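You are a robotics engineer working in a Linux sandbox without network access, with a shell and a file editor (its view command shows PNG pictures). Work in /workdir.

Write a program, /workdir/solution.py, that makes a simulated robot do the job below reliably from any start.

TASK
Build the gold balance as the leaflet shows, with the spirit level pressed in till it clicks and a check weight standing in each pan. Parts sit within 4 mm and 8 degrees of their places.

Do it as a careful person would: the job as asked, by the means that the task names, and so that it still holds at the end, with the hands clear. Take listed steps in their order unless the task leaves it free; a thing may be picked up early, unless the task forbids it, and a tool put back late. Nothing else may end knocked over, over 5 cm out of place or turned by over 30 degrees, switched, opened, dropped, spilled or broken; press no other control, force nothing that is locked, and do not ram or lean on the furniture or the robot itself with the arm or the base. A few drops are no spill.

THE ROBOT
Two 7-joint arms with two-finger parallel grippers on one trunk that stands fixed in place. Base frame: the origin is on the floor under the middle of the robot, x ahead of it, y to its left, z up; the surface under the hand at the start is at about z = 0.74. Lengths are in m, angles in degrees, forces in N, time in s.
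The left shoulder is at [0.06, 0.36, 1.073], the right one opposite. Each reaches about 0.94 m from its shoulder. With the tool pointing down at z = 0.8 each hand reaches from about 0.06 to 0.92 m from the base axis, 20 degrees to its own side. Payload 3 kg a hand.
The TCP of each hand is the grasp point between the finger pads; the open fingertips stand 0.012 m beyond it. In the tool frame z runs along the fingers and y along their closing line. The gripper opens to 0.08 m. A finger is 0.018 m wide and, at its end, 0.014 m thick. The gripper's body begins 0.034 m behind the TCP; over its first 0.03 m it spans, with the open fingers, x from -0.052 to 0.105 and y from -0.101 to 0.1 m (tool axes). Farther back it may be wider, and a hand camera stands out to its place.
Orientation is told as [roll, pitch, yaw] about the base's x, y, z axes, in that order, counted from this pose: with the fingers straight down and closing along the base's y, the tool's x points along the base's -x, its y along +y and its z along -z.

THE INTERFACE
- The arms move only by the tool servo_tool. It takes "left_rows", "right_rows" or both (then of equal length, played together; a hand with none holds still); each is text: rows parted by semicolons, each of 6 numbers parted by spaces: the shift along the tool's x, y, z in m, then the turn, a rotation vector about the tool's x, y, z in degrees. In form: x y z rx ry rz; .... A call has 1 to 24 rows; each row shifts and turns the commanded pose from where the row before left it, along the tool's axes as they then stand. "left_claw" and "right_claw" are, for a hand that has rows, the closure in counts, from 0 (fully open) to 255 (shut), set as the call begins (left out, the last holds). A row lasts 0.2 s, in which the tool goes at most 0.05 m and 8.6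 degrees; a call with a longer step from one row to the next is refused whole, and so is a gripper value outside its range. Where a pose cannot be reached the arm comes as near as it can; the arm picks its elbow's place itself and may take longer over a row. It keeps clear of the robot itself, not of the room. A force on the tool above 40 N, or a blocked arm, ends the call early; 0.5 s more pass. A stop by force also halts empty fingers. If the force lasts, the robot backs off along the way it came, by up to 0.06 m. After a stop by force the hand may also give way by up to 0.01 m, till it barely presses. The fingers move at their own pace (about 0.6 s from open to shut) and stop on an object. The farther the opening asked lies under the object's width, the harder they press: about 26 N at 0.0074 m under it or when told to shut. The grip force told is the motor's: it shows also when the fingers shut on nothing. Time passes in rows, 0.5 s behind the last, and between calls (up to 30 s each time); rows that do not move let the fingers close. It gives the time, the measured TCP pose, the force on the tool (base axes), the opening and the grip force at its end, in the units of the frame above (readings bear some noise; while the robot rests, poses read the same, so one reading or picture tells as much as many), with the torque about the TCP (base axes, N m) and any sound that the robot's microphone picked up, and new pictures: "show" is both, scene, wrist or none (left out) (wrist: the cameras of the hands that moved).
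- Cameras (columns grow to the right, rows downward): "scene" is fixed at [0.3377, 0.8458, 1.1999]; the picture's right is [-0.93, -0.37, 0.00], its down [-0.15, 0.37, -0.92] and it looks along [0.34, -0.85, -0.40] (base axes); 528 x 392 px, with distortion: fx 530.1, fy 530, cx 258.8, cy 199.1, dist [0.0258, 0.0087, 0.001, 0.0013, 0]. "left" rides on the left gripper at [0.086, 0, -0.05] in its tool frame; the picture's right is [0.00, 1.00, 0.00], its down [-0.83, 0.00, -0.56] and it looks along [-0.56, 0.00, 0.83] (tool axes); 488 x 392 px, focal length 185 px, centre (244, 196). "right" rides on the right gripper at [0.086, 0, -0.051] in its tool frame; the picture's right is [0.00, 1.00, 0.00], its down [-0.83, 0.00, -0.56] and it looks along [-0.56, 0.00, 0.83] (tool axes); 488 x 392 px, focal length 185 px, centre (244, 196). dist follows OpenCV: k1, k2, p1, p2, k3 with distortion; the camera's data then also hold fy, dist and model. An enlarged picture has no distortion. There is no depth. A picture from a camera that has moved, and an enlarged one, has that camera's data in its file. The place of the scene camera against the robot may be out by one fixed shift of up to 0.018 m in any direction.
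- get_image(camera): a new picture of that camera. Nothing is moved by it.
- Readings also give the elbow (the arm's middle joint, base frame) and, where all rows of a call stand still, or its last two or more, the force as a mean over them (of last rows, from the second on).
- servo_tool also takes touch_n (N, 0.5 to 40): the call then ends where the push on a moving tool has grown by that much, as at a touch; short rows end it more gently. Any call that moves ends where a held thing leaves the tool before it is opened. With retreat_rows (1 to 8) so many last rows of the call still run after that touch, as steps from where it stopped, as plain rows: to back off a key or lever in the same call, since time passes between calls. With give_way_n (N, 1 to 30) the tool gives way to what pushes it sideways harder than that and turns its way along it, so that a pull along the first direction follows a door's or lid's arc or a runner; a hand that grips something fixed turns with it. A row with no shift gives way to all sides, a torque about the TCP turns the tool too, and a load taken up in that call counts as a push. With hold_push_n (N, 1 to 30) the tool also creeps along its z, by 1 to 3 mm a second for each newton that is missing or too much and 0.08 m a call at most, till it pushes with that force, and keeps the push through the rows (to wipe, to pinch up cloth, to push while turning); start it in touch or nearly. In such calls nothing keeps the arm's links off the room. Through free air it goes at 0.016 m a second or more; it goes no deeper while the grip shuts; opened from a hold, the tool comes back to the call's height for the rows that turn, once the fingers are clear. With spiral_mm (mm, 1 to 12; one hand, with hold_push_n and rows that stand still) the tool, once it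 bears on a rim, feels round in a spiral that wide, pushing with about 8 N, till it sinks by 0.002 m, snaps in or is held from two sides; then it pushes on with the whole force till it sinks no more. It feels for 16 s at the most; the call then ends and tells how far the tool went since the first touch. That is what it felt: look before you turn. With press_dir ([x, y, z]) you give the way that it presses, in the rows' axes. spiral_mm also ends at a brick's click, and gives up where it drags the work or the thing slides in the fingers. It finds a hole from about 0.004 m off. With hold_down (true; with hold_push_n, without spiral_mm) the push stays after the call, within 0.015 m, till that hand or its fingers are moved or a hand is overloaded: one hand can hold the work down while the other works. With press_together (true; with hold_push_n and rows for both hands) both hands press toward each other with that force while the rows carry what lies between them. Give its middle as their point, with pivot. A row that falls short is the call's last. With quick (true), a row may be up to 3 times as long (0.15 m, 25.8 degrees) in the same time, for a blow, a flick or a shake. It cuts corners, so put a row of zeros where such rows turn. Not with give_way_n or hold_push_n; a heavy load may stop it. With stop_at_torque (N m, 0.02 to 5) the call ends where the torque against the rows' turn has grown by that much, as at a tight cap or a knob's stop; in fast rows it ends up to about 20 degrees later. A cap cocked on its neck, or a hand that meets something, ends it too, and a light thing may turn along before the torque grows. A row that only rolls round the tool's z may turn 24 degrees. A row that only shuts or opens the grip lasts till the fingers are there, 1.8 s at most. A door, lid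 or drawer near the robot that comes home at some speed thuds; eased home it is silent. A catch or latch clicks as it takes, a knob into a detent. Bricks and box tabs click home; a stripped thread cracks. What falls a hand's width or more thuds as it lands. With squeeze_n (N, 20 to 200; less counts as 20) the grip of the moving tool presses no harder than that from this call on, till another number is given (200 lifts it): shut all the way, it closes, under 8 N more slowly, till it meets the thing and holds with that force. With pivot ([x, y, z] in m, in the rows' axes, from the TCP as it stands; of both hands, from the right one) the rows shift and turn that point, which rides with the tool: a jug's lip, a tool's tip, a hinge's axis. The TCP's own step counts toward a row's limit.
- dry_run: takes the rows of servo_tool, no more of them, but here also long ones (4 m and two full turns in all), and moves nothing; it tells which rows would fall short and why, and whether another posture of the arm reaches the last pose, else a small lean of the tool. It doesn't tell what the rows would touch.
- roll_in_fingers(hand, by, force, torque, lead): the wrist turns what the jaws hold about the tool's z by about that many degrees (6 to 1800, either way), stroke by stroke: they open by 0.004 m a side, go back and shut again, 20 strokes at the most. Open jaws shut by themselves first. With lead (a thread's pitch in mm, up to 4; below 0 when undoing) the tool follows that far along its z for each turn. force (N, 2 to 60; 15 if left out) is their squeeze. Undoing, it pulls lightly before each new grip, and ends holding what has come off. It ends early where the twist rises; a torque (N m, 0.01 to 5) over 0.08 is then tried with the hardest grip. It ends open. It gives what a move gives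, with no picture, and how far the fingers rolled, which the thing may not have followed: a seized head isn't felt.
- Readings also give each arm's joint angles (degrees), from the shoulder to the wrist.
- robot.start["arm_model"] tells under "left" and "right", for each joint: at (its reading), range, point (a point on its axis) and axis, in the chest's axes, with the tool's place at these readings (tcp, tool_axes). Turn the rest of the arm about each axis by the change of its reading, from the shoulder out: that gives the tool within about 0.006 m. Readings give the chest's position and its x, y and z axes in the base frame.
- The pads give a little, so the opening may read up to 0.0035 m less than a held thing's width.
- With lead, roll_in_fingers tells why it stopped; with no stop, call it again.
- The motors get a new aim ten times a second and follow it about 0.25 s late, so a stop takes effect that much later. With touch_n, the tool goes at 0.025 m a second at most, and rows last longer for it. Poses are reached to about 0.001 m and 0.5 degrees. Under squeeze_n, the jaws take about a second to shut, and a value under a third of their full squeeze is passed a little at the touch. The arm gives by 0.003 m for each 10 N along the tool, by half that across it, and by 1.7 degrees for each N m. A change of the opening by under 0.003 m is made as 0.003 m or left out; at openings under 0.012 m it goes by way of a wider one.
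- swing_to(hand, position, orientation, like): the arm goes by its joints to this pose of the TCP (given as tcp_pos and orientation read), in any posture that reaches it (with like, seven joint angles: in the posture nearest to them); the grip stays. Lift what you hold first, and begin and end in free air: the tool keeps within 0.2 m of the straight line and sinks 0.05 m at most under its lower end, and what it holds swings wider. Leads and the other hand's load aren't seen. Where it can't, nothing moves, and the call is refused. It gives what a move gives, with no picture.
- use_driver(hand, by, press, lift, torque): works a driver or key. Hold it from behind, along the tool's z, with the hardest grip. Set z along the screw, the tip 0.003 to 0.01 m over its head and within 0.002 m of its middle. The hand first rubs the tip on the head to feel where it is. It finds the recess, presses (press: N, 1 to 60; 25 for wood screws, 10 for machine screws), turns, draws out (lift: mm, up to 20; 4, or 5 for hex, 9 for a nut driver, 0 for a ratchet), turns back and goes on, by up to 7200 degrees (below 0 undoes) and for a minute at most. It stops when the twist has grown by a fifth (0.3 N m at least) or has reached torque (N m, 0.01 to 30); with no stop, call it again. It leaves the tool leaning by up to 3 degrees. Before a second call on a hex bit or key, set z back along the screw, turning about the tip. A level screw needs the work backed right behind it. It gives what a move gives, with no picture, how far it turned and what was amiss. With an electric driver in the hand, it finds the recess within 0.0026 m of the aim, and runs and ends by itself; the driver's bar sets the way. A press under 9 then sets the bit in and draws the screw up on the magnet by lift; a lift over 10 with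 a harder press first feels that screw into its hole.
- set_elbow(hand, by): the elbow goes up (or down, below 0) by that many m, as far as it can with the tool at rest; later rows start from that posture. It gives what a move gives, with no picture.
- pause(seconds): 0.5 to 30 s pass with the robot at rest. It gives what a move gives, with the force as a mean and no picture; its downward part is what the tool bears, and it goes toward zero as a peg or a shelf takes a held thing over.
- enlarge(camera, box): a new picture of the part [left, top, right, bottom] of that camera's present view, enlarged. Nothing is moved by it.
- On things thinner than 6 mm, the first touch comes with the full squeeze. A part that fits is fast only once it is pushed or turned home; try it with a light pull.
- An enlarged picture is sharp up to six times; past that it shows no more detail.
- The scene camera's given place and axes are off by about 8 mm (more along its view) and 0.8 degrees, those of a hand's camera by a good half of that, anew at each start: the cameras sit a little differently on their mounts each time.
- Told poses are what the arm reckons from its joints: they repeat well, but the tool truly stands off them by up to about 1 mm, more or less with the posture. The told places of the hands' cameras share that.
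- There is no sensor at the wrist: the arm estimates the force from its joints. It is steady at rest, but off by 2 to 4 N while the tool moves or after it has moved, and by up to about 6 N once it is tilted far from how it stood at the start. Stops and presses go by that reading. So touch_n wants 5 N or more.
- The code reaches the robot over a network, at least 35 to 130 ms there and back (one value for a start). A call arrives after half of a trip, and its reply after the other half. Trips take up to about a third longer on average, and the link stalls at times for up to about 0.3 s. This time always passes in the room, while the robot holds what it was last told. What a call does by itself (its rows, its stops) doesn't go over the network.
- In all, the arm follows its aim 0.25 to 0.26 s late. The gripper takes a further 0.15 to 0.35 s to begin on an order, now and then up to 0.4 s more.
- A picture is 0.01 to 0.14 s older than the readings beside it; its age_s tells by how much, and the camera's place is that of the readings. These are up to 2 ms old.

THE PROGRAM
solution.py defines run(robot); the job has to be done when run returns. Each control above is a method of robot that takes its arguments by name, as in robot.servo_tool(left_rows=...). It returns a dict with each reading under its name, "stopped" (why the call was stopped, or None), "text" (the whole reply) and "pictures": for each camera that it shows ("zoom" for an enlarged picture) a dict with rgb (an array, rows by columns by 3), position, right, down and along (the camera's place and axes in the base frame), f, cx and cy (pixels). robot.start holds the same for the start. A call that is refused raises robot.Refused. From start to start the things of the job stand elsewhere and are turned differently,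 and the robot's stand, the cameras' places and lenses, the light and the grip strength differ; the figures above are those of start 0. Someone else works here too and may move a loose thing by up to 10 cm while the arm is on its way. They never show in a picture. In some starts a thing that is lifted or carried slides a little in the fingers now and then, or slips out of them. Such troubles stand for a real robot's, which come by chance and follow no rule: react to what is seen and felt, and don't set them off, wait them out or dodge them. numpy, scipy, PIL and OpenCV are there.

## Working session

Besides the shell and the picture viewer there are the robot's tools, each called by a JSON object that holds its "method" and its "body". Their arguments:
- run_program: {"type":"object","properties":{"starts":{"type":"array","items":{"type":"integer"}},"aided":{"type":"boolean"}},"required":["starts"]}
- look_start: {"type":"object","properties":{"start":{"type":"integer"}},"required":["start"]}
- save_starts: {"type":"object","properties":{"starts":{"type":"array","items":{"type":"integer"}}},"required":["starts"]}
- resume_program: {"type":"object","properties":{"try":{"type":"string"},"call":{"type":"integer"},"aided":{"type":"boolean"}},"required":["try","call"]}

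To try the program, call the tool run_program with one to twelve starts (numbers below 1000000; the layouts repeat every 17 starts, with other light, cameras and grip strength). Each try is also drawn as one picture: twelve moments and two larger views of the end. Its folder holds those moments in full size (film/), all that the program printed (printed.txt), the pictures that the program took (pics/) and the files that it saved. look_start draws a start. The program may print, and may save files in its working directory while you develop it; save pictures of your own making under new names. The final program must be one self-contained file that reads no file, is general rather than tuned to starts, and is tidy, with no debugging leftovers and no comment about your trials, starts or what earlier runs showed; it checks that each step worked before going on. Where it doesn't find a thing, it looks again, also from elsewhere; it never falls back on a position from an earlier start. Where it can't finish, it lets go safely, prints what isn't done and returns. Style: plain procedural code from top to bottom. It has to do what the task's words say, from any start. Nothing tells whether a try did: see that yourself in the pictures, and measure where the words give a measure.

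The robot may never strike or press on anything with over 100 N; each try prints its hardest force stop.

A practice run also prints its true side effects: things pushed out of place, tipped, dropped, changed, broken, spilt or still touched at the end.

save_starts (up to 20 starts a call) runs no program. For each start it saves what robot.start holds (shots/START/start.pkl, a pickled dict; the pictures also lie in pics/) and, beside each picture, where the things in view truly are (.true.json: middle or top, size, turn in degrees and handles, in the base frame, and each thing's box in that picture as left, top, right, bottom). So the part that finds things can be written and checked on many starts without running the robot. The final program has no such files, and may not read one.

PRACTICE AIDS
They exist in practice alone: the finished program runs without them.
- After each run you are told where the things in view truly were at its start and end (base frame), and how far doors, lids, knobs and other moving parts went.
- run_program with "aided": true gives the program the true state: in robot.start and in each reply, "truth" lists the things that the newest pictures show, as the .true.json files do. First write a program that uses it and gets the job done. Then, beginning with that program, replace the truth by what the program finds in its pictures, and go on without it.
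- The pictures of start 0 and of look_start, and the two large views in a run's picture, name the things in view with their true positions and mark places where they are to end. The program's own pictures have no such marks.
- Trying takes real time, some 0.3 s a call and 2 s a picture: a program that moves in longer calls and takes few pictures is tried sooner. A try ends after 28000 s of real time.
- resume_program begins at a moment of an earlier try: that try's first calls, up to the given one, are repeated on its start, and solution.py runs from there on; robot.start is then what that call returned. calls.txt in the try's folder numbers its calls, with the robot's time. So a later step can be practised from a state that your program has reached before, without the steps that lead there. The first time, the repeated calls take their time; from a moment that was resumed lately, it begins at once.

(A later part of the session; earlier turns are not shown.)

{"method": "run_program", "body": {"starts": [46,48,38,35], "aided": true}}

```text
start 46: the program ran to its end; ended at 2195 s after 1232 calls; force stops 0; side effects: none; picture: runs/016_start46/film.png
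truly, at the start (base frame, m): balance pillar middle [0.804, 0.052, 0.792], turned -9.0 degrees; gold balance beam middle [0.565, -0.057, 0.764], turned 67.0 degrees; index plate middle [0.652, 0.152, 0.787], turned -90.0 degrees; red pointer middle [0.653, 0.222, 0.777], turned -90.0 degrees; guide post middle [0.722, 0.123, 0.783], turned 45.0 degrees; trim collar middle [0.548, 0.246, 0.754], turned -66.0 degrees; pan carrier middle [0.821, -0.042, 0.752], turned 130.0 degrees; brass pan middle [0.516, -0.357, 0.756], turned 129.0 degrees; check weight middle [0.578, -0.275, 0.764], turned -33.0 degrees; guide post middle [0.634, 0.302, 0.783], turned -133.0 degrees; trim collar middle [0.63, 0.092, 0.754], turned -169.0 degrees; pan carrier middle [0.82, -0.245, 0.753], turned -115.0 degrees; brass pan middle [0.618, -0.362, 0.761], turned -78.0 degrees; check weight middle [0.604, -0.204, 0.764], turned 42.0 degrees; spirit level middle [0.805, 0.32, 0.756], turned -170.0 degrees; balance job board middle [0.673, -0.038, 0.763], turned -90.0 degrees
truly, at the end (base frame, m): balance pillar middle [0.734, -0.037, 0.801], turned -90.0 degrees; gold balance beam middle [0.729, -0.037, 0.838], turned 90.0 degrees; index plate middle [0.749, -0.037, 0.856], turned -90.0 degrees; red pointer middle [0.578, -0.001, 0.774], turned 161.0 degrees; guide post middle [0.728, 0.054, 0.793], turned 15.0 degrees; trim collar middle [0.729, -0.083, 0.846], turned -89.0 degrees; pan carrier middle [0.573, 0.066, 0.756], turned -131.0 degrees; brass pan middle [0.516, -0.357, 0.756], turned 130.0 degrees; check weight middle [0.578, -0.275, 0.764], turned -33.0 degrees; guide post middle [0.728, -0.129, 0.793], turned 116.0 degrees; trim collar middle [0.728, 0.008, 0.846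], turned -178.0 degrees; pan carrier middle [0.821, -0.244, 0.753], turned -115.0 degrees; brass pan middle [0.618, -0.362, 0.761], turned -78.0 degrees; check weight middle [0.604, -0.204, 0.764], turned 42.0 degrees; spirit level middle [0.695, -0.038, 0.775], turned 172.0 degrees
Not set in: pointer, left carrier, right carrier, left pan, right pan, left weight, right weight.

start 48: the program ran to its end; ended at 2380 s after 1255 calls; force stops 0; side effects: gb pillar was dropped, not set down; gb pan1 was dropped, not set down; gb pan0 was dropped, not set down; picture: runs/016_start48/film.png
truly, at the start (base frame, m): balance pillar middle [0.829, -0.015, 0.783], turned 115.0 degrees; gold balance beam middle [0.553, -0.056, 0.76], turned -15.0 degrees; index plate middle [0.652, 0.102, 0.787], turned -90.0 degrees; red pointer middle [0.653, 0.172, 0.777], turned -90.0 degrees; guide post middle [0.858, 0.191, 0.749], turned -88.0 degrees; trim collar middle [0.565, -0.182, 0.754], turned -150.0 degrees; pan carrier middle [0.819, -0.231, 0.753], turned -114.0 degrees; brass pan middle [0.534, -0.243, 0.761], turned -88.0 degrees; check weight middle [0.716, -0.27, 0.764], turned -140.0 degrees; guide post middle [0.64, 0.046, 0.783], turned 70.0 degrees; trim collar middle [0.628, 0.248, 0.754], turned -162.0 degrees; pan carrier middle [0.815, -0.181, 0.754], turned 75.0 degrees; brass pan middle [0.651, -0.299, 0.761], turned 99.0 degrees; check weight middle [0.558, -0.134, 0.764], turned -128.0 degrees; spirit level middle [0.73, 0.138, 0.756], turned 147.0 degrees; balance job board middle [0.673, -0.088, 0.763], turned -90.0 degrees
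truly, at the end (base frame, m): balance pillar middle [0.734, -0.088, 0.801], turned -90.0 degrees; gold balance beam middle [0.728, -0.088, 0.838], turned 90.0 degrees; index plate middle [0.749, -0.088, 0.856], turned -90.0 degrees; red pointer middle [0.728, -0.088, 0.858], turned -121.0 degrees; guide post middle [0.728, -0.179, 0.793], turned 63.0 degrees; trim collar middle [0.728, -0.042, 0.846], turned 168.0 degrees; pan carrier middle [0.728, 0.005, 0.832], turned 122.0 degrees; brass pan middle [0.728, -0.18, 0.863], turned 106.0 degrees; check weight middle [0.582, -0.015, 0.764], turned 141.0 degrees; guide post middle [0.727, 0.004, 0.793], turned 66.0 degrees; trim collar middle [0.728, -0.133, 0.846], turned 114.0 degrees; pan carrier middle [0.728, -0.18, 0.832], turned -33.0 degrees; brass pan middle [0.728, 0.005, 0.863], turned 86.0 degrees; check weight middle [0.558, -0.134, 0.764], turned -128.0 degrees; spirit level middle [0.695, -0.088, 0.775], turned 168.0 degrees; balance job board middle [0.673, -0.088, 0.763], turned -90.0 degrees
l(rows, options)  #dev
    ~~~~~~~~^^^^^^^^^^^^^^^
  File "solution.py", line 2118, in dev_call
    if READINGS['t']>LIMIT or time.time()-DEV['t0']>3000: raise TimeoutError('dev limit')
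                                                          ^^^^^^^^^^^^^^^^^^^^^^^^^^^^^^^
TimeoutError: dev limit

start 38: the program ran to its end; ended at 2283 s after 1177 calls; force stops 0; side effects: gb pan1 on the floor; picture: runs/016_start38/film.png
truly, at the start (base frame, m): balance pillar middle [0.73, 0.271, 0.792], turned 30.0 degrees; gold balance beam middle [0.563, 0.062, 0.768], turned -90.0 degrees; index plate middle [0.602, 0.252, 0.787], turned -90.0 degrees; red pointer middle [0.603, 0.322, 0.777], turned -90.0 degrees; guide post middle [0.777, 0.354, 0.774], turned -58.0 degrees; trim collar middle [0.504, 0.427, 0.754], turned -38.0 degrees; pan carrier middle [0.741, -0.235, 0.756], turned -122.0 degrees; brass pan middle [0.614, -0.294, 0.761], turned 37.0 degrees; check weight middle [0.545, -0.182, 0.764], turned 75.0 degrees; guide post middle [0.513, 0.179, 0.783], turned -115.0 degrees; trim collar middle [0.497, 0.338, 0.754], turned -180.0 degrees; brass pan middle [0.496, 0.01, 0.761], turned 23.0 degrees; check weight middle [0.513, -0.101, 0.764], turned -65.0 degrees; spirit level middle [0.685, 0.418, 0.756], turned 154.0 degrees; balance job board middle [0.623, 0.062, 0.763], turned -90.0 degrees; balance base middle [0.678, 0.062, 0.761], turned -90.0 degrees
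truly, at the end (base frame, m): balance pillar middle [0.69, 0.05, 0.801], turned -87.0 degrees; gold balance beam middle [0.685, 0.049, 0.838], turned -88.0 degrees; index plate middle [0.701, 0.05, 0.856], turned -87.0 degrees; red pointer middle [0.685, 0.05, 0.858], turned -67.0 degrees; guide post middle [0.688, -0.042, 0.793], turned -102.0 degrees; trim collar middle [0.686, 0.003, 0.846], turned -132.0 degrees; pan carrier middle [0.756, -0.247, 0.756], turned -120.0 degrees; brass pan middle [0.629, -0.308, 0.761], turned 39.0 degrees; check weight middle [0.558, -0.198, 0.764], turned 76.0 degrees; guide post middle [0.681, 0.142, 0.793], turned -146.0 degrees; trim collar middle [0.683, 0.095, 0.846], turned 146.0 degrees; pan carrier middle [0.771, -0.188, 0.756], turned -148.0 degrees; brass pan middle [-0.23, -0.128, 0.016], turned 108.0 degrees; check weight middle [0.524, -0.117, 0.764], turned -64.0 degrees; spirit level middle [0.652, 0.048, 0.775], turned 35.0 degrees
l(rows, options)  #dev
    ~~~~~~~~^^^^^^^^^^^^^^^
  File "solution.py", line 2118, in dev_call
    if READINGS['t']>LIMIT or time.time()-DEV['t0']>3000: raise TimeoutError('dev limit')
                                                          ^^^^^^^^^^^^^^^^^^^^^^^^^^^^^^^
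TimeoutError: dev limit

start 35: the program ran to its end; ended at 1227 s after 671 calls; force stops 0; side effects: none; picture: runs/016_start35/film.png
truly, at the start (base frame, m): balance pillar middle [0.871, 0.085, 0.792], turned -113.0 degrees; gold balance beam middle [0.57, 0.075, 0.759], turned -129.0 degrees; index plate middle [0.702, 0.202, 0.787], turned -90.0 degrees; red pointer middle [0.703, 0.272, 0.777], turned -90.0 degrees; guide post middle [0.674, 0.372, 0.783], turned 49.0 degrees; trim collar middle [0.852, 0.23, 0.754], turned 47.0 degrees; pan carrier middle [0.82, -0.277, 0.756], turned 11.0 degrees; brass pan middle [0.717, -0.263, 0.761], turned -17.0 degrees; check weight middle [0.685, 0.014, 0.764], turned -125.0 degrees; guide post middle [0.609, 0.418, 0.749], turned -178.0 degrees; trim collar middle [0.745, 0.34, 0.754], turned 178.0 degrees; pan carrier middle [0.873, -0.151, 0.753], turned -89.0 degrees; brass pan middle [0.683, -0.37, 0.756], turned 79.0 degrees; check weight middle [0.733, -0.186, 0.764], turned -99.0 degrees; spirit level middle [0.866, 0.402, 0.748], turned -3.0 degrees; balance base middle [0.778, 0.012, 0.761], turned -90.0 degrees
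truly, at the end (base frame, m): balance pillar middle [0.784, 0.013, 0.801], turned -90.0 degrees; gold balance beam middle [0.778, 0.013, 0.838], turned -91.0 degrees; index plate middle [0.796, 0.013, 0.856], turned -90.0 degrees; red pointer middle [0.703, 0.272, 0.777], turned -90.0 degrees; guide post middle [0.777, 0.104, 0.793], turned -3.0 degrees; trim collar middle [0.8, 0.109, 0.778], turned 24.0 degrees; pan carrier middle [0.82, -0.277, 0.756], turned 11.0 degrees; brass pan middle [0.717, -0.263, 0.761], turned -17.0 degrees; check weight middle [0.682, 0.014, 0.764], turned -125.0 degrees; guide post middle [0.778, -0.08, 0.793], turned -23.0 degrees; trim collar middle [0.779, 0.059, 0.846], turned 153.0 degrees; pan carrier middle [0.873, -0.151, 0.753], turned -89.0 degrees; brass pan middle [0.683, -0.37, 0.756], turned 78.0 degrees; check weight middle [0.733, -0.186, 0.764], turned -99.0 degrees; spirit level middle [0.744, 0.012, 0.775], turned -11.0 degrees
Not set in: right collar, pointer, left carrier, right carrier, left pan, right pan, left weight, right weight.
```

```bash
cd /workdir; python dev/near.py 016_start35 016_start46 | cut -c1-200
```

```text
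== 016_start35
          located@47 right weight weight 0.52 [733.1 -185.5 764.1] err[0.11 0.55 0.09] tilt 1/0
          located@50 right carrier carrier 0.53 [872.4 -150.3 753.0] err[-0.62 0.75 -0.00] tilt 63/63
          located@53 left weight weight 0.49 [684.8 14.3 764.0] err[-0.18 0.30 -0.01] tilt 1/0
          located@56 left beam beam 0.48 [569.9 75.4 759.4] err[-0.05 0.37 0.43] tilt 5/7
          plan level left STOP [663 110 757] t90 5.4 w15 grip [-16 0 7] lean5 tw-6 -> lean5 tw22 
            call {'left_claw': 185} | heard: thud
          STRESS DROP level 9 13
          DROPPED 0.00 <[686.0 140.9 855.9] [-69.0 69.2 69.4]>
          located@84 left level level -0.11 [684.6 151.9 760.7] err[-53.4 -1.10 3.7] tilt 94/90
          found@111 lev24(737,153,t91)
          plan level left STOP [604 49 758] t91 3.1 w17 grip [-6 -4 6] lean10 tw-53 -> lean10 tw0 
          grasped 14.4 17.4 [-0.20 -0.47 -0.08]
          plan level left STOP [603 13 753] t30 4.0 w16 grip [-9 0 10] lean31 tw89 -> lean30 tw-57 
          inhand@119 [0.72 0.69 0.73] [-4.6 -0.50 2.57 -3.3] prior err[0.49 -0.17 1.05] tilt 30/29 fit err[0.01 -2.92 -3.5] tilt 33/29
          lowered [-0.33 -0.17 -4.3] [0.50 0.80 -2.30]
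spirit le STRESS DROP pillar 7 9
spirit le DROPPED 0.00 <[777.8 13.1 847.6] [-0.09 0.17 -0.03]>
spirit le located@132 left pillar pillar 0.18 [783.3 12.7 813.7] err[69.3 50.7 37.7] tilt 0/114
spirit le found@159 pil34(714,-37,t114)
spirit le plan pillar left STOP [639 -150 760] t90 1.27 w24 grip [0 5 42] lean20 tw48 -> lean5 tw-51 
spirit le plan pillar left final 11.2 w36 grip [6 15 66] lean49 tw129 -> lean40 tw-65 
pillar    lowered [0.04 0.06 11.4] [0.40 0.90 -1.90]
pillar    SPIRAL [-1.86 -0.04 0.07] [1.20 -0.20 0.10]
left post plan post left STOP [633 -6 758] t90 1.02 w18 grip [-5 0 32] lean1 tw87 -> lean0 tw120 
left post STRESS DROP post 12 14
left post DROPPED 0.00 <[631.9 -6.0 845.3] [-69.3 69.4 69.1]>
left post plan post left final 10.6 w18 grip [-12 0 61] lean35 tw119 -> lean55 tw55 
right pos pregrasp@186 plate 0.36 [0.32 0.13 0.00]
index pla inhand@196 [0.63 0.57 0.51] [0.11 0.63 -2.35 1.78] prior err[0.51 0.21 0.27] tilt 0/1 fit err[-0.12 0.71 2.57] tilt 2/1
beam        call {'left_claw': 185} | heard: thud
beam      STRESS DROP collar 7 11
beam      DROPPED 0.00 <[790.6 87.3 904.2] [0.06 0.13 163.3]>
beam      located@201 left collar collar 0.03 [791.8 88.3 842.3] err[-8.2 -20.7 64.3] tilt 18/0
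beam      found@232 col18(799,110,t4)
left coll NO PLAN collar <[799.4 109.6 773.5] [-0.89 0.72 102.3]>
left coll found@267 
left coll found@291 
left coll NO PLAN collar <[799.0 109.8 773.6] [-0.72 0.97 73.5]>
left coll NO PLAN collar <[799.5 109.7 773.2] [-0.81 0.29 141.2]>
left coll END 1227.3 real 1567.1 cpu 291.6
== 016_start46
          located@44 right weight weight 0.46 [577.9 -274.4 763.0] err[-0.13 0.60 -0.99] tilt 1/0
          located@50 right weight weight 0.48 [604.1 -203.5 762.9] err[0.13 0.48 -1.08] tilt 0/0
          located@53 right beam beam 0.55 [564.7 -56.3 764.0] err[-0.26 0.75 0.01] tilt 6/7
          found@107 wei7(930,-260,t62)
          located@107 right weight carrier 0.38 [941.1 -257.6 748.3] err[121.1 -12.6 -4.7] tilt 96/63
          found@134 wei7(709,-113,t134)
          located@134 right weight weight 0.23 [688.7 -141.3 787.6] err[84.7 62.7 23.6] tilt 19/0
          plan carrier right STOP [585 50 765] t100 6.6 w7 grip [-11 0 14] lean15 tw20 -> lean26 tw103 
          STRESS DROP carrier 1 20
          DROPPED 0.00 <[802.5 -58.5 863.8] [-37.1 94.4 31.0]>
          plan carrier right STOP [585 50 765] t100 7.9 w7 grip [-11 0 15] lean12 tw24 -> lean24 tw102 
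          located@143 right carrier carrier 0.53 [573.0 67.0 755.7] err[0.00 0.96 -0.30] tilt 80/80
          lowered [-0.18 0.08 2.61] [-1.90 0.40 1.40]
pillar    STRESS DROP post 1 8
pillar    DROPPED 0.00 <[721.7 123.7 835.2] [-0.11 -0.24 -109.3]>
index pla   call {'left_claw': 192} | heard: thud
index pla STRESS DROP beam 22 35
index pla DROPPED 0.00 <[620.1 -45.1 898.1] [7.5 -10.6 -66.9]>
beam      STRESS DROP collar 5 8
beam      DROPPED 0.00 <[729.4 9.7 865.4] [0.02 -0.06 -135.1]>
beam      located@188 left collar level 0.61 [699.4 15.8 775.4] err[4.4 53.8 0.43] tilt 174/0
beam      located@191 left level level 0.59 [699.6 16.1 775.3] err[4.6 54.1 0.33] tilt 172/0
beam      found@222 
beam      found@246 col23(699,16,t3)
beam      pregrasp@249 collar 0.00 [0.00 0.00 0.00]
beam      pregrasp@253 collar 0.00 [0.00 0.00 0.00]
beam      plan collar left STOP [583 8 749] t0 6.2 w15 grip [0 1 16] lean25 tw15 -> lean25 tw79 
right col   call {'left_claw': 222} | heard: thud
right col STRESS DROP pointer 8 12
right col DROPPED 0.00 <[717.2 0.26 906.0] [-0.06 -0.11 -137.9]>
right col located@273 left pointer pointer 0.19 [712.2 2.58 793.9] err[7.2 -47.4 -4.1] tilt 15/0
right col off seat index plate [2.40 0.12 0.68] 2.52
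right col found@308 poi14(713,43,t111)
right col located@308 left pointer pointer 0.44 [716.2 45.2 782.0] err[11.2 -4.8 -16.0] tilt 106/0
right col found@335 
right col found@359 
right col plan pointer right STOP [589 5 763] t106 3.4 w12 grip [-2 0 -1] lean10 tw121 -> lean10 tw-5 
right col pregrasp@359 pointer 0.26 [-0.11 -0.30 0.00]
right col located@360 left pointer pointer 0.44 [716.1 44.7 780.8] err[11.1 -5.3 -17.2] tilt 108/0
right col plan pointer right STOP [589 5 765] t108 3.7 w12 grip [-1 0 -1] lean10 tw120 -> lean10 tw-5 
right col pregrasp@363 pointer 0.26 [0.03 -0.05 -0.00]
right col located@364 left pointer pointer 0.45 [715.1 45.3 787.0] err[10.1 -4.7 -11.0] tilt 92/0
right col plan pointer right STOP [589 5 760] t102 2.66 w12 grip [-3 0 0] lean10 tw119 -> lean0 tw-5 
right col pregrasp@367 pointer 0.28 [-0.20 -0.24 0.01]
right col located@368 left pointer pointer 0.44 [716.1 44.5 780.4] err[11.1 -5.5 -17.6] tilt 108/0
right col plan pointer right STOP [589 5 765] t108 3.8 w12 grip [-1 0 -1] lean10 tw119 -> lean10 tw-5 
right col pregrasp@371 pointer 0.23 [-0.14 0.00 0.00]
right col located@372 left pointer pointer 0.43 [715.2 45.7 786.7] err[10.2 -4.3 -11.3] tilt 95/0
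right col plan pointer right STOP [590 5 761] t95 2.87 w12 grip [-3 0 0] lean10 tw119 -> lean10 tw-5 
right col pregrasp@375 pointer 0.21 [-0.31 -0.01 0.01]
right col located@376 left pointer pointer 0.43 [715.8 44.9 781.6] err[10.8 -5.1 -16.4] tilt 108/0
right col plan pointer right STOP [589 5 765] t108 3.7 w12 grip [-1 0 -1] lean10 tw119 -> lean10 tw-5 
right col pregrasp@379 pointer 0.28 [-0.26 -0.03 0.01]
right col located@380 left pointer pointer 0.44 [715.9 45.1 781.8] err[10.9 -4.9 -16.2] tilt 107/0
right col found@407 
right col found@431 
right col plan pointer right STOP [589 5 764] t107 3.4 w12 grip [-2 0 -1] lean10 tw119 -> lean10 tw-5 
right col pregrasp@431 pointer 0.25 [-0.31 0.05 0.01]
right col located@432 left pointer pointer 0.45 [716.1 45.0 781.7] err[11.1 -5.0 -16.3] tilt 106/0
right col plan pointer right STOP [589 5 763] t106 3.3 w12 grip [-2 0 -1] lean10 tw119 -> lean10 tw-5 
right col pregrasp@435 pointer 0.32 [-0.26 -0.24 0.01]
right col located@436 right pointer pointer 0.38 [577.8 12.2 761.6] err[-0.17 13.2 -12.4] tilt 89/0
right col located@439 right pointer pointer 0.37 [575.9 11.6 758.3] err[-2.07 12.6 -15.7] tilt 104/0
right col found@466 poi15(588,-7,t110)
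right col located@466 right pointer pointer 0.34 [589.5 -5.7 758.3] err[11.5 -4.7 -15.7] tilt 103/0
right col found@493 poi12(583,10,t108)
right col located@493 left pointer pointer 0.34 [576.0 -14.3 759.9] err[-2.04 -13.3 -14.1] tilt 93/0
right col located@496 right pointer pointer 0.37 [576.8 13.8 760.4] err[-1.20 14.8 -13.6] tilt 87/0
right col found@523 poi11(568,6,t107)
right col located@523 left pointer pointer 0.35 [577.8 -13.4 761.0] err[-0.21 -12.4 -13.0] tilt 94/0
right col found@550 poi15(585,-8,t112)
right col located@550 right pointer pointer 0.35 [575.6 13.3 759.0] err[-2.45 14.3 -15.0] tilt 93/0
right col located@553 left pointer pointer 0.33 [590.5 2.49 758.6] err[12.5 3.5 -15.4] tilt 101/0
right col found@580 
right col END 2194.7 real 2647.3 cpu 463.9
```

```bash
cd /workdir; python dev/near.py 016_start48 016_start38 | cut -c1-170
```

```text
== 016_start38
          located@44 right carrier carrier 0.55 [730.8 -187.9 755.7] err[-1.25 0.13 -0.27] tilt 80/80
          located@47 right weight weight 0.45 [544.1 -181.6 763.4] err[-0.90 0.43 -0.61] tilt 2/0
          located@50 right weight weight 0.49 [512.2 -100.7 763.4] err[-0.79 0.33 -0.64] tilt 2/0
          located@56 left beam beam 0.54 [562.6 62.0 767.8] err[-0.44 -0.02 -0.25] tilt 1/0
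          found@107 wei6(657,-10,t127)
          located@107 right weight carrier 0.15 [677.7 -18.8 796.3] err[-63.3 216.2 40.3] tilt 3/80
          found@134 
spirit le   call {'left_claw': 172} | heard: thud
spirit le STRESS DROP pillar 6 21
spirit le DROPPED 0.00 <[715.6 206.0 846.8] [0.16 0.16 84.9]>
spirit le located@143 left pillar pillar 0.34 [740.4 225.9 767.4] err[-25.6 -12.1 10.4] tilt 93/87
spirit le plan pillar left STOP [532 200 760] t78 3.1 w18 grip [-18 0 69] lean7 tw34 -> lean2 tw102 
spirit le plan pillar left final 7.6 w18 grip [-14 0 72] lean52 tw101 -> lean25 tw26 
spirit le lowered [0.96 -0.26 11.3] [0.90 -0.30 -0.70]
spirit le SPIRAL [0.26 -0.86 -2.21] [0.10 4.0 7.1]
pillar    lowered [0.21 -0.21 11.9] [-0.20 1.20 1.00]
pillar    SPIRAL [-1.19 -0.71 0.26] [-1.30 0.80 0.30]
right pos STRESS DROP plate 3 10
right pos DROPPED 0.00 <[632.4 188.8 857.7] [0.13 -0.90 0.42]>
right pos located@170 left plate plate 0.28 [632.0 185.6 807.1] err[46.0 -16.4 57.1] tilt 7/90
right pos found@197 pla47(586,202,t90)
right pos plan plate right STOP [563 194 751] t90 3.4 w72 grip [11 5 36] lean0 tw43 -> lean0 tw9 
right pos   call {} | the right forearm leant on something, up to 8 N
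right pos plan beam left STOP [547 32 772] t1 1.26 w15 grip [0 -29 10] lean0 tw-72 -> lean0 tw3 
right pos grasped 11.7 14.9 [-0.42 1.15 -1.19]
right pos plan plate left STOP [608 122 758] t90 5.2 w46 grip [12 0 51] lean1 tw-13 -> lean0 tw26 
right pos plan plate right STOP [602 252 751] t0 13.9 w46 grip [11 0 53] lean50 tw136 -> lean40 tw-49 
index pla STRESS DROP beam 9 14
index pla DROPPED 0.00 <[647.0 60.9 908.2] [-0.67 -2.19 13.4]>
index pla located@224 left beam beam 0.28 [630.2 46.3 782.2] err[45.2 2.33 19.2] tilt 75/90
index pla located@227 left beam beam 0.35 [626.9 48.8 781.0] err[41.9 4.8 18.0] tilt 67/90
index pla found@256 bea16(586,44,t74)
index pla plan beam left STOP [542 27 798] t37 8.9 w59 grip [-7 -8 8] lean10 tw15 -> lean48 tw61 
index pla grasped 30.2 59.3 [-3.3 4.7 -0.68]
index pla   call {} | row 3 (left hand): the held thing left the tool
index pla DROPPED 0.00 <[576.0 40.2 850.9] [-8.2 88.3 16.3]>
index pla located@260 left beam beam 0.28 [578.8 36.0 769.1] err[24.8 -20.0 11.1] tilt 149/137
index pla found@287 bea15(856,115,t139)
index pla located@287 left beam beam 0.34 [861.5 107.5 743.4] err[307.5 51.5 -14.6] tilt 132/137
index pla found@314 bea15(855,67,t137)
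index pla located@314 left beam beam 0.37 [857.8 61.5 745.6] err[303.8 5.5 -12.4] tilt 142/137
index pla found@341 bea18(549,60,t137)
index pla plan beam right STOP [579 24 848] t49 21.1 w69 grip [-2 69 5] lean40 tw-30 -> lean54 tw51 
index pla grasped 44.3 69.2 [-6.2 -4.2 0.71]
index pla located@345 left beam beam 0.41 [559.2 50.5 761.2] err[-7.8 7.5 -0.78] tilt 77/78
index pla plan beam left STOP [579 26 847] t37 5.2 w16 grip [-3 1 8] lean0 tw-16 -> lean40 tw48 
index pla pregrasp@348 beam 0.44 [0.12 -0.12 0.02]
index pla located@349 left beam beam 0.42 [560.7 48.7 761.1] err[-6.3 5.7 -0.89] tilt 77/78
index pla plan beam left STOP [579 26 847] t37 5.2 w16 grip [-3 1 8] lean0 tw-16 -> lean40 tw48 
index pla pregrasp@352 beam 0.44 [0.04 0.03 0.00]
index pla grasped 13.8 16.1 [-1.25 -1.12 -0.25]
index pla located@353 left beam beam 0.14 [576.5 33.0 859.5] err[8.5 -46.0 88.5] tilt 3/89
index pla BOARD MOVED <[10.2 -20.5 -0.08] [-0.00 -0.00 1.63]>
index pla located@380 left beam beam 0.37 [857.6 54.3 746.3] err[289.6 -24.7 -24.7] tilt 136/89
index pla found@407 bea12(567,79,t69)
index pla plan beam right STOP [534 46 797] t43 7.6 w21 grip [3 0 7] lean20 tw-40 -> lean41 tw1 
index pla pregrasp@410 beam 0.47 [0.01 -0.27 -0.19]
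index pla grasped 13.9 20.5 [0.19 -0.40 -0.18]
index pla located@411 right beam beam 0.51 [548.8 40.7 755.3] err[-3.2 1.68 -7.7] tilt 155/24
index pla located@414 right beam beam 0.50 [548.5 40.8 755.9] err[-3.5 1.82 -7.1] tilt 153/24
index pla plan beam right STOP [589 18 851] t73 32.7 w72 grip [-6 65 3] lean30 tw79 -> lean54 tw53 
index pla pregrasp@417 beam 0.43 [0.15 0.12 0.01]
index pla located@418 right beam beam 0.49 [548.6 40.7 755.4] err[-3.4 1.67 -7.6] tilt 156/24
index pla found@445 bea15(844,-67,t134)
index pla located@445 right beam beam 0.38 [853.3 -56.3 749.4] err[301.3 -95.3 -13.6] tilt 142/24
index pla found@472 bea14(853,55,t138)
index pla located@472 left beam beam 0.36 [857.5 31.8 746.5] err[305.5 -7.2 -16.5] tilt 133/24
index pla located@475 left beam beam 0.40 [856.1 33.4 748.2] err[304.1 -5.6 -14.8] tilt 143/24
index pla plan beam right STOP [589 18 851] t77 34.5 w72 grip [-6 65 3] lean30 tw79 -> lean54 tw53 
index pla   call {'touch_n': 8} | row 2 (right hand): touch
index pla grasped 79.7 72.1 [-1.93 0.70 2.63]
index pla located@479 right beam beam 0.51 [548.5 41.0 756.0] err[-3.5 1.95 -7.0] tilt 153/24
index pla plan beam right STOP [516 51 812] t77 34.2 w72 grip [-3 -67 3] lean40 tw136 -> lean40 tw9 
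index pla pregrasp@482 beam 0.42 [-0.30 -0.25 0.00]
index pla   call {'right_claw': 255} | heard: thud
index pla grasped 23.1 72.3 [0.86 6.8 3.2]
index pla located@483 right beam beam 0.09 [547.3 46.7 754.4] err[43.3 -41.3 -5.6] tilt 143/0
index pla BOARD MOVED <[-1.50 -16.0 -0.05] [-0.00 0.00 0.36]>
index pla found@510 bea23(504,87,t1)
index pla located@510 left beam beam 0.54 [503.8 87.5 759.9] err[-0.19 -0.49 -0.07] tilt 0/0
beam      pregrasp@518 collar 0.30 [-0.25 -0.46 -0.04]
left coll pregrasp@527 collar 0.29 [-0.10 -0.00 -0.01]
pointer   Traceback (most recent call last):
pointer     File "solution.py", line 2143, in run
pointer       try: _run(robot)
pointer            ~~~~^^^^^^^
pointer     File "solution.py", line 2084, in run
pointer       build(robot)
pointer       ~~~~~^^^^^^^
pointer     File "solution.py", line 2071, in build
pointer       if not work_on(robot, steps_left()[0], counts[steps_left()[0]]):
pointer              ~~~~~~~^^^^^^^^^^^^^^^^^^^^^^^^^^^^^^^^^^^^^^^^^^^^^^^^^
pointer     File "solution.py", line 2033, in work_on
pointer       plan = plan_for_step(robot, parts, name, direct=not regrip)
pointer     File "solution.py", line 1626, in plan_for_step
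pointer       return next(filter(None, (way() for way in ways)), None)
pointer     File "solution.py", line 1626, in <genexpr>
pointer       return next(filter(None, (way() for way in ways)), None)
pointer                                 ~~~^^
pointer     File "solution.py", line 1479, in next_move
pointer       plan = way_aside(robot, part, name, sets, maps, shun)
pointer     File "solution.py", line 1462, in way_aside
pointer       if plan := first_in_reach(robot, part, plans):
pointer                  ~~~~~~~~~~~~~~^^^^^^^^^^^^^^^^^^^^
pointer     File "solution.py", line 1393, in first_in_reach
pointer       if in_reach(robot, hand, there + onward):
pointer          ~~~~~~~~^^^^^^^^^^^^^^^^^^^^^^^^^^^^^
pointer     File "solution.py", line 1135, in in_reach
pointer       make_way_for(robot, hand)
pointer       ~~~~~~~~~~~~^^^^^^^^^^^^^
pointer     File "solution.py", line 1129, in make_way_for
pointer       park(robot, HANDS[1 - HANDS.index(hand)])
pointer       ~~~~^^^^^^^^^^^^^^^^^^^^^^^^^^^^^^^^^^^^^
pointer     File "solution.py", line 1125, in park
pointer       move(robot, {hand: [raised(AIM[hand], max(0, table_height() + 0.27 - AIM[hand][2, 3])), goal]})
pointer       ~~~~^^^^^^^^^^^^^^^^^^^^^^^^^^^^^^^^^^^^^^^^^^^^^^^^^^^^^^^^^^^^^^^^^^^^^^^^^^^^^^^^^^^^^^^^^^^
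pointer     File "solution.py", line 1097, in move
pointer       dev_call(rows, options)  #dev
pointer       ~~~~~~~~^^^^^^^^^^^^^^^
pointer     File "solution.py", line 2118, in dev_call
pointer       if READINGS['t']>LIMIT or time.time()-DEV['t0']>3000: raise TimeoutError('dev limit')
pointer                                                             ^^^^^^^^^^^^^^^^^^^^^^^^^^^^^^^
pointer   TimeoutError: dev limit
pointer   END 2282.7 real 3015.7 cpu 652.5
== 016_start48
          located@47 right carrier carrier 0.55 [818.4 -230.0 751.9] err[-0.57 0.95 -1.10] tilt 64/63
          located@53 right carrier carrier 0.53 [814.9 -180.5 753.1] err[-0.06 0.46 -0.88] tilt 69/69
          located@56 right weight weight 0.47 [558.3 -133.5 762.0] err[0.30 0.47 -2.05] tilt 2/0
          located@59 right beam beam 0.55 [552.7 -55.6 759.3] err[-0.35 0.35 -0.73] tilt 1/0
          found@107 wei6(708,-160,t132)
          located@107 right weight carrier 0.20 [713.6 -173.5 779.3] err[-101.4 7.5 25.3] tilt 74/69
          found@134 
          plan weight right STOP [583 -88 749] t0 1.31 w18 grip [0 0 18] lean1 tw-15 -> lean0 tw40 
          STRESS DROP weight 9 15
          DROPPED 0.00 <[619.9 -136.4 847.7] [0.18 -0.20 -132.9]>
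          located@135 right weight weight 0.09 [620.2 -137.1 771.4] err[-20.8 47.9 13.4] tilt 10/90
          found@162 wei15(639,-185,t100)
          located@162 right weight weight 0.49 [640.6 -184.6 756.9] err[-0.35 0.44 -1.13] tilt 90/90
          plan level left final 7.1 w16 grip [1 1 22] lean30 tw88 -> lean30 tw125 
          lowered [-0.03 -0.13 2.78] [0.70 -2.70 0.70]
          SPIRAL [0.97 0.17 -0.72] [-0.20 -3.0 2.80]
spirit le   call {'right_claw': 162} | heard: thud
spirit le STRESS DROP pillar 2 28
spirit le DROPPED 0.00 <[830.0 -13.8 850.8] [-0.84 -1.75 -148.7]>
spirit le located@174 right pillar pillar 0.26 [845.3 -44.9 761.4] err[-0.71 26.1 6.4] tilt 103/78
spirit le found@201 pil31(846,-69,t77)
spirit le plan pillar right STOP [620 -409 766] t82 6.9 w70 grip [-3 1 52] lean30 tw132 -> lean20 tw1 
spirit le grasped 35.5 69.5 [-3.2 0.47 1.03]
spirit le plan pillar right STOP [613 107 760] t78 8.8 w18 grip [-11 0 67] lean23 tw134 -> lean32 tw-90 
spirit le lowered [0.59 -0.15 13.1] [2.30 0.40 -2.50]
spirit le SPIRAL [0.79 -0.35 0.04] [-0.40 0.80 -2.20]
pillar    STRESS DROP post 5 7
pillar    DROPPED 0.00 <[727.7 4.9 834.9] [0.15 0.03 -112.5]>
pillar    off seat left post [-9.4 6.4 14.0] 0.20
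left post plan post left STOP [583 66 758] t90 2.64 w18 grip [-6 0 40] lean10 tw14 -> lean10 tw-57 
left post   call {'left_claw': 174} | heard: thud
left post STRESS DROP post 4 19
left post DROPPED 0.00 <[769.1 169.9 849.7] [13.4 91.0 -12.2]>
left post plan post left STOP [583 66 758] t90 0.61 w18 grip [-5 0 32] lean5 tw4 -> lean5 tw-58 
left post plan post left STOP [583 -13 749] t0 7.6 w18 grip [-7 0 43] lean45 tw-57 -> lean45 tw81 
beam      grasped 24.8 15.0 [1.15 -0.87 2.82]
left coll   call {'right_claw': 187} | heard: thud
left coll STRESS DROP collar 6 15
left coll DROPPED 0.00 <[666.6 95.9 903.3] [0.16 -0.71 -158.9]>
left coll located@269 right collar collar 0.24 [655.7 124.2 770.5] err[2.65 -16.8 16.5] tilt 96/0
left coll found@296 col46(653,141,t6)
pointer   plan carrier right STOP [568 -82 751] t80 4.1 w18 grip [-7 0 42] lean4 tw165 -> lean15 tw58 
pointer   STRESS DROP carrier 8 19
pointer   DROPPED 0.00 <[729.3 -146.3 901.4] [-83.4 34.4 119.9]>
pointer   located@310 right carrier weight 0.27 [712.9 -158.2 785.1] err[72.9 26.8 27.1] tilt 4/90
pointer   located@313 right weight carrier 0.58 [736.2 -163.6 779.9] err[-0.76 0.43 -0.15] tilt 78/79
pointer   plan carrier right STOP [753 -326 752] t0 18.4 w18 grip [-4 0 49] lean9 tw140 -> lean55 tw-48 short6
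pointer   lowered [0.18 -1.11 5.9] [3.1 -2.20 -0.60]
pointer   located@328 right carrier carrier 0.54 [753.0 -328.2 776.6] err[0.01 -0.15 -0.40] tilt 0/0
left carr plan carrier right STOP [567 -104 750] t69 5.1 w20 grip [-3 -3 49] lean20 tw-26 -> lean10 tw2 
left carr   call {'right_claw': 161} | right hand out of reach, approached as far as the arm can: row 6 (row 6: the arm is stretched; short by 0.008 m and 1.0 degrees)
left carr plan carrier right STOP [567 -104 750] t69 7.1 w20 grip [-3 -3 49] lean20 tw-27 -> lean10 tw2 
left carr   call {'right_claw': 161} | right hand out of reach, approached as far as the arm can: row 16 (row 16: the arm is stretched; short by 0.006 m and 6.0 degrees)
left carr plan carrier right STOP [566 -104 750] t70 9.1 w20 grip [-3 -3 49] lean20 tw-27 -> lean10 tw2 
left carr   call {'right_claw': 161} | right hand out of reach, approached as far as the arm can: row 16 (row 16: the arm is stretched; short by 0.006 m and 6.0 degrees)
left carr plan carrier right STOP [566 -104 750] t70 11.1 w20 grip [-3 -3 49] lean20 tw-27 -> lean10 tw2 
left carr   call {'right_claw': 161} | right hand out of reach, approached as far as the arm can: row 16 (row 16: the arm is stretched; short by 0.005 m and 6.0 degrees)
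left carr NO PLAN carrier <[711.9 -165.5 774.4] [-2.69 78.9 3.3]>
left carr found@375 car11(874,-364,t78)
left carr located@375 right carrier carrier 0.35 [877.2 -357.8 747.9] err[140.2 -193.8 -32.1] tilt 91/79
left carr found@402 car10(887,-55,t74)
left carr located@402 right carrier carrier 0.36 [888.5 -52.5 750.3] err[161.5 -57.5 -80.7] tilt 83/1
left carr NO PLAN carrier <[711.8 -165.5 774.6] [-2.69 79.1 3.3]>
left carr plan carrier right STOP [566 -105 751] t79 11.1 w16 grip [-2 -4 53] lean10 tw-27 -> lean10 tw2 
left carr grasped 8.9 16.2 [-0.40 -0.71 0.66]
left carr STRESS DROP carrier 2 10
left carr DROPPED 0.00 <[688.5 -152.6 906.8] [-10.7 77.9 13.2]>
left carr located@409 right carrier carrier 0.20 [710.6 -146.4 854.8] err[-108.4 7.6 101.8] tilt 93/63
left carr found@448 car11(819,-153,t65)
left carr plan carrier right STOP [583 -112 751] t80 4.6 w18 grip [-6 0 41] lean3 tw139 -> lean20 tw61 
left carr located@453 right carrier carrier 0.51 [582.5 -86.9 755.4] err[-0.46 0.11 -0.64] tilt 80/80
left carr plan carrier right final 7.4 w18 grip [-7 0 45] lean40 tw61 -> lean40 tw75 short5
left carr pregrasp@456 carrier 0.47 [0.09 -0.38 0.04]
left carr lowered [-0.09 -0.26 4.9] [1.80 -0.10 0.00]
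right car grasped 55.5 58.0 [-0.90 0.50 0.44]
right car   call {'right_claw': 53} | heard: thud
right car STRESS DROP pan 4 13
right car DROPPED 0.00 <[670.8 -222.6 897.8] [-0.99 0.06 161.0]>
left pan    call {'right_claw': 50} | heard: thud
left pan  STRESS DROP pan 7 11
left pan  DROPPED 0.00 <[695.3 -190.2 872.5] [-0.03 0.28 -157.2]>
right pan plan weight right STOP [583 -73 758] t90 1.65 w18 grip [-6 0 15] lean5 tw-42 -> lean5 tw60 
right pan STRESS DROP weight 14 21
right pan DROPPED 0.00 <[589.2 -101.5 849.4] [-49.6 81.6 49.1]>
right pan located@514 right weight weight 0.51 [595.8 -93.7 757.1] err[-0.19 0.25 -0.90] tilt 90/90
right pan plan weight left STOP [583 -12 751] t16 10.1 w18 grip [-8 0 20] lean20 tw-82 -> lean54 tw-99 
right pan located@519 left weight weight 0.47 [581.7 -14.5 763.4] err[-0.33 0.55 -0.65] tilt 1/0
right pan Traceback (most recent call last):
right pan   File "solution.py", line 2143, in run
right pan     try: _run(robot)
right pan          ~~~~^^^^^^^
right pan   File "solution.py", line 2084, in run
right pan     build(robot)
right pan     ~~~~~^^^^^^^
right pan   File "solution.py", line 2071, in build
right pan     if not work_on(robot, steps_left()[0], counts[steps_left()[0]]):
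right pan            ~~~~~~~^^^^^^^^^^^^^^^^^^^^^^^^^^^^^^^^^^^^^^^^^^^^^^^^^
right pan   File "solution.py", line 2036, in work_on
right pan     carry_out(robot, plan)
right pan     ~~~~~~~~~^^^^^^^^^^^^^
right pan   File "solution.py", line 1953, in carry_out
right pan     part, hold = plan['part'], pick_up(robot, plan)
right pan                                ~~~~~~~^^^^^^^^^^^^^
right pan   File "solution.py", line 1837, in pick_up
right pan     close_on(robot, hand, part, tool, width, out)
right pan     ~~~~~~~~^^^^^^^^^^^^^^^^^^^^^^^^^^^^^^^^^^^^^
right pan   File "solution.py", line 1811, in close_on
right pan     move(robot, {hand: [tool]}, settle=2, touch_n=8)
right pan     ~~~~^^^^^^^^^^^^^^^^^^^^^^^^^^^^^^^^^^^^^^^^^^^^
right pan   File "solution.py", line 1097, in move
right pan     dev_call(rows, options)  #dev
right pan     ~~~~~~~~^^^^^^^^^^^^^^^
right pan   File "solution.py", line 2118, in dev_call
right pan     if READINGS['t']>LIMIT or time.time()-DEV['t0']>3000: raise TimeoutError('dev limit')
right pan                                                           ^^^^^^^^^^^^^^^^^^^^^^^^^^^^^^^
right pan TimeoutError: dev limit
right pan END 2379.6 real 3001.5 cpu 587.0
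```

```bash
cd /workdir; grep -n -B8 -A12 "leant" runs/016_start38/log.txt | cut -c1-220; grep -l leant runs/*/log.txt; grep -n "leant" runs/016_start38/calls.txt | head; head -c 600 runs/016_start38/calls.txt
```

```text
92-located@197 left plate plate 0.78 [585.4 202.1 750.0] err[-0.60 0.10 -0.03] tilt 90/90
93-plan plate right STOP [563 194 751] t90 3.4 w72 grip [11 5 36] lean0 tw43 -> lean0 tw9 
94-pregrasp@200 plate 0.78 [-0.04 0.80 0.03]
95-  call {'touch_n': 6} | row 1 (right hand): touch
96-grasped 70.9 72.0 [0.29 -0.02 0.39]
97-ELBOW right [46.5 50.1 5.5 76.2 -5.3 54.0 -57.3]
98-located@201 right plate plate 0.82 [530.4 211.2 749.9] err[-0.60 0.22 -0.05] tilt 89/90
99-  posture right [42 -42 -37 145 -25 73 21] elbow [-0.03 -0.51 1.35]
100:  call {} | the right forearm leant on something, up to 8 N
101-plan beam left STOP [547 32 772] t1 1.26 w15 grip [0 -29 10] lean0 tw-72 -> lean0 tw3 
102-pregrasp@204 beam 0.61 [0.05 -0.01 0.08]
103-grasped 11.7 14.9 [-0.42 1.15 -1.19]
104-located@205 left beam beam 0.56 [547.5 38.9 770.6] err[-0.50 -0.06 -0.39] tilt 10/9
105-ELBOW right [20.0 -34.7 -18.8 145.9 -11.4 68.1 8.8]
106-plan plate left STOP [608 122 758] t90 5.2 w46 grip [12 0 51] lean1 tw-13 -> lean0 tw26 
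107-pregrasp@208 plate 0.81 [0.54 -0.37 -0.02]
108-  call {'touch_n': 6} | row 1 (left hand): touch
109-grasped 44.9 46.0 [0.12 -0.04 -1.22]
110-inhand@209 [0.79 0.72 0.66] [-0.32 -0.20 -0.02 -0.27] prior err[0.16 0.32 -0.55] tilt 90/91 fit err[0.48 0.12 -0.53] tilt 90/91
111-  call {'touch_n': 6} | row 3 (left hand): touch
112-lowered [1.39 -0.08 -0.41] [0.40 0.20 0.90]
runs/011_start15/log.txt
runs/016_start38/log.txt
1 1.8 s servo_tool
2 4.0 s servo_tool
3 7.0 s servo_tool
4 7.1 s enlarge
5 7.2 s enlarge
6 9.1 s servo_tool
7 9.2 s enlarge
8 9.3 s enlarge
9 11.1 s servo_tool
10 11.2 s enlarge
11 11.3 s enlarge
12 13.1 s servo_tool
13 13.2 s enlarge
14 13.3 s enlarge
15 15.4 s servo_tool
16 15.5 s enlarge
17 15.6 s enlarge
18 17.4 s servo_tool
19 17.5 s enlarge
20 17.6 s enlarge
21 19.5 s servo_tool
22 19.6 s enlarge
23 19.7 s enlarge
24 21.5 s servo_tool
25 21.6 s enlarge
26 21.7 s enlarge
27 23.8 s servo_tool
28 23.9 s enlarge
29 24.0 s enlarge
30 25.8 s servo_tool
31 25.9 s enlarge
32 26.0 s enlarge
33 27
```

View /workdir/runs/016_start38/film.png

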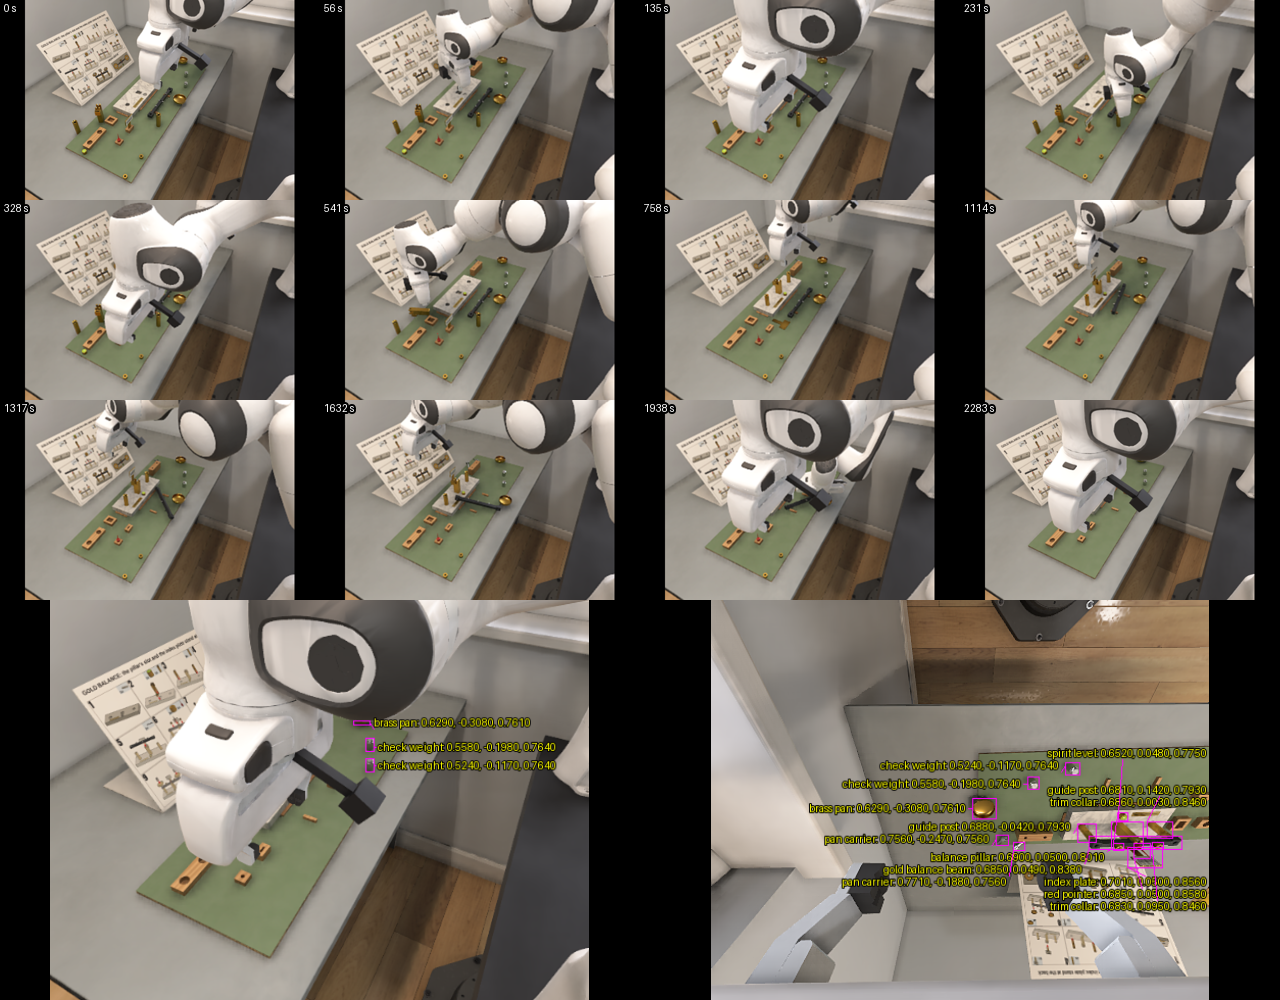

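```bash
cd /workdir; grep -H "posture" runs/01[3-6]*/log.txt | awk '{y=$(NF-1); if (y>0.47||y<-0.47) print}' | cut -c1-150 | sed 's/runs.//; s/.log.txt//' | head -40; grep -c ELBOW runs/01[3-6]*/log.txt | tr '\n' ' '; grep -B6 leant runs/011_start15/log.txt | cut -c1-200 | head -30
```

```text
015_start20:  posture left [42 -46 -44 144 -32 75 17] elbow [-0.04 0.53 1.33]
015_start20:  posture left [38 -43 -41 144 -28 74 14] elbow [-0.04 0.51 1.35]
015_start20:  posture left [37 -43 -40 144 -27 73 13] elbow [-0.04 0.50 1.35]
015_start27:  posture right [44 -43 -38 145 -27 73 22] elbow [-0.03 -0.51 1.35]
015_start27:  posture left [-138 46 136 144 -31 75 16] elbow [-0.04 0.53 1.34]
015_start27:  posture left [-137 47 135 144 -32 76 18] elbow [-0.04 0.53 1.33]
015_start27:  posture left [-138 46 136 144 -31 75 16] elbow [-0.04 0.53 1.34]
015_start27:  posture left [-138 46 136 144 -31 76 17] elbow [-0.04 0.53 1.34]
015_start27:  posture left [-136 47 135 144 -33 76 18] elbow [-0.04 0.54 1.33]
015_start27:  posture left [-138 46 136 144 -31 75 17] elbow [-0.04 0.53 1.34]
016_start38:  posture right [42 -42 -37 145 -25 73 21] elbow [-0.03 -0.51 1.35]
016_start46:  posture right [41 -42 -36 146 -24 72 20] elbow [-0.03 -0.50 1.35]
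runs/013_start0/log.txt:12 runs/013_start1/log.txt:13 runs/013_start14/log.txt:10 runs/013_start16/log.txt:3 runs/013_start2/log.txt:10 runs/013_start7/log.txt:9 runs/014_start10/log.txt:5 runs/014_start11/log.txt:3 runs/014_start4/log.txt:11 runs/014_start5/log.txt:103 runs/014_start8/log.txt:12 runs/014_start9/log.txt:14 runs/015_start20/log.txt:21 runs/015_start21/log.txt:4 runs/015_start25/log.txt:9 runs/015_start27/log.txt:56 runs/015_start29/log.txt:17 runs/015_start31/log.txt:3 runs/016_start35/log.txt:10 runs/016_start38/log.txt:21 runs/016_start46/log.txt:31 runs/016_start48/log.txt:24   call {'touch_n': 6} | row 3 (right hand): touch
lowered [0.13 0.38 -1.14] [0.40 -0.40 -0.50]
located@166 right pan pan 0.70 [679.2 -78.6 861.9] err[0.22 0.36 -1.11] tilt 0/0
off seat right pan [1.17 0.64 -0.64] 0.24
STEP left weight 1111.5
plan weight left final 1.21 w18 grip [0 0 26] lean1 tw-1 -> lean0 tw0 
  call {} | the right forearm leant on something, up to 59 N / hardest press of base, trunk or arm so far: 45 N / row 15 (right hand): the arm was blocked (forearm on something outside)
  call {'left_claw': 166} | hardest press of base, trunk or arm so far: 45 N
pregrasp@169 weight 0.67 [0.88 -0.64 0.08]
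  call {'touch_n': 8} | hardest press of base, trunk or arm so far: 45 N
  call {'left_claw': 255} | hardest press of base, trunk or arm so far: 45 N
grasped 16.5 18.0 [-1.51 0.73 -0.68]
  call {} | the right forearm leant on something, up to 166 N / hardest press of base, trunk or arm so far: 163 N / row 3 (right hand): the arm was blocked (forearm on something outside)
  call {} | the right forearm leant on something, up to 89 N / hardest press of base, trunk or arm so far: 163 N
inhand@170 0.79 [-0.05 0.01 -0.28 0.50] slid 0.79 [0.52 -0.05 -0.78 0.08] prior err[1.25 -0.43 -1.47] tilt 0/1 fit err[1.30 -0.44 -1.18] tilt 1/1
parent pan 0.69 [-0.68 -0.48 0.02]
  call {'touch_n': 8} | the right forearm leant on something, up to 77 N / hardest press of base, trunk or arm so far: 163 N
  call {'touch_n': 6} | the right forearm leant on something, up to 79 N / hardest press of base, trunk or arm so far: 163 N / row 3 (left hand): touch
lowered [0.27 -0.20 0.15] [1.20 -1.30 -0.10]
  call {'left_claw': 166} | the right forearm leant on something, up to 78 N / hardest press of base, trunk or arm so far: 163 N
  call {} | the right forearm leant on something, up to 83 N / hardest press of base, trunk or arm so far: 163 N
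  call {'left_claw': 0} | the right forearm leant on something, up to 77 N / hardest press of base, trunk or arm so far: 163 N
  call {'left_claw': 0} | the right forearm leant on something, up to 79 N / hardest press of base, trunk or arm so far: 163 N
  call {'left_claw': 0} | the right forearm leant on something, up to 79 N / hardest press of base, trunk or arm so far: 163 N
located@171 left weight weight 0.69 [678.5 104.8 875.9] err[0.49 -0.22 -0.09] tilt 2/1
off seat left weight [-1.26 0.44 0.64] 1.73
STEP right weight 1166.3
plan weight right final 1.23 w18 grip [0 0 26] lean2 tw5 -> lean0 tw-2 
  call {} | the right forearm leant on something, up to 124 N / hardest press of base, trunk or arm so far: 163 N / row 3 (right hand): the arm was blocked (forearm on something outside)
  call {'right_claw': 166} | the right forearm leant on something, up to 36 N / hardest press of base, trunk or arm so far: 163 N
```

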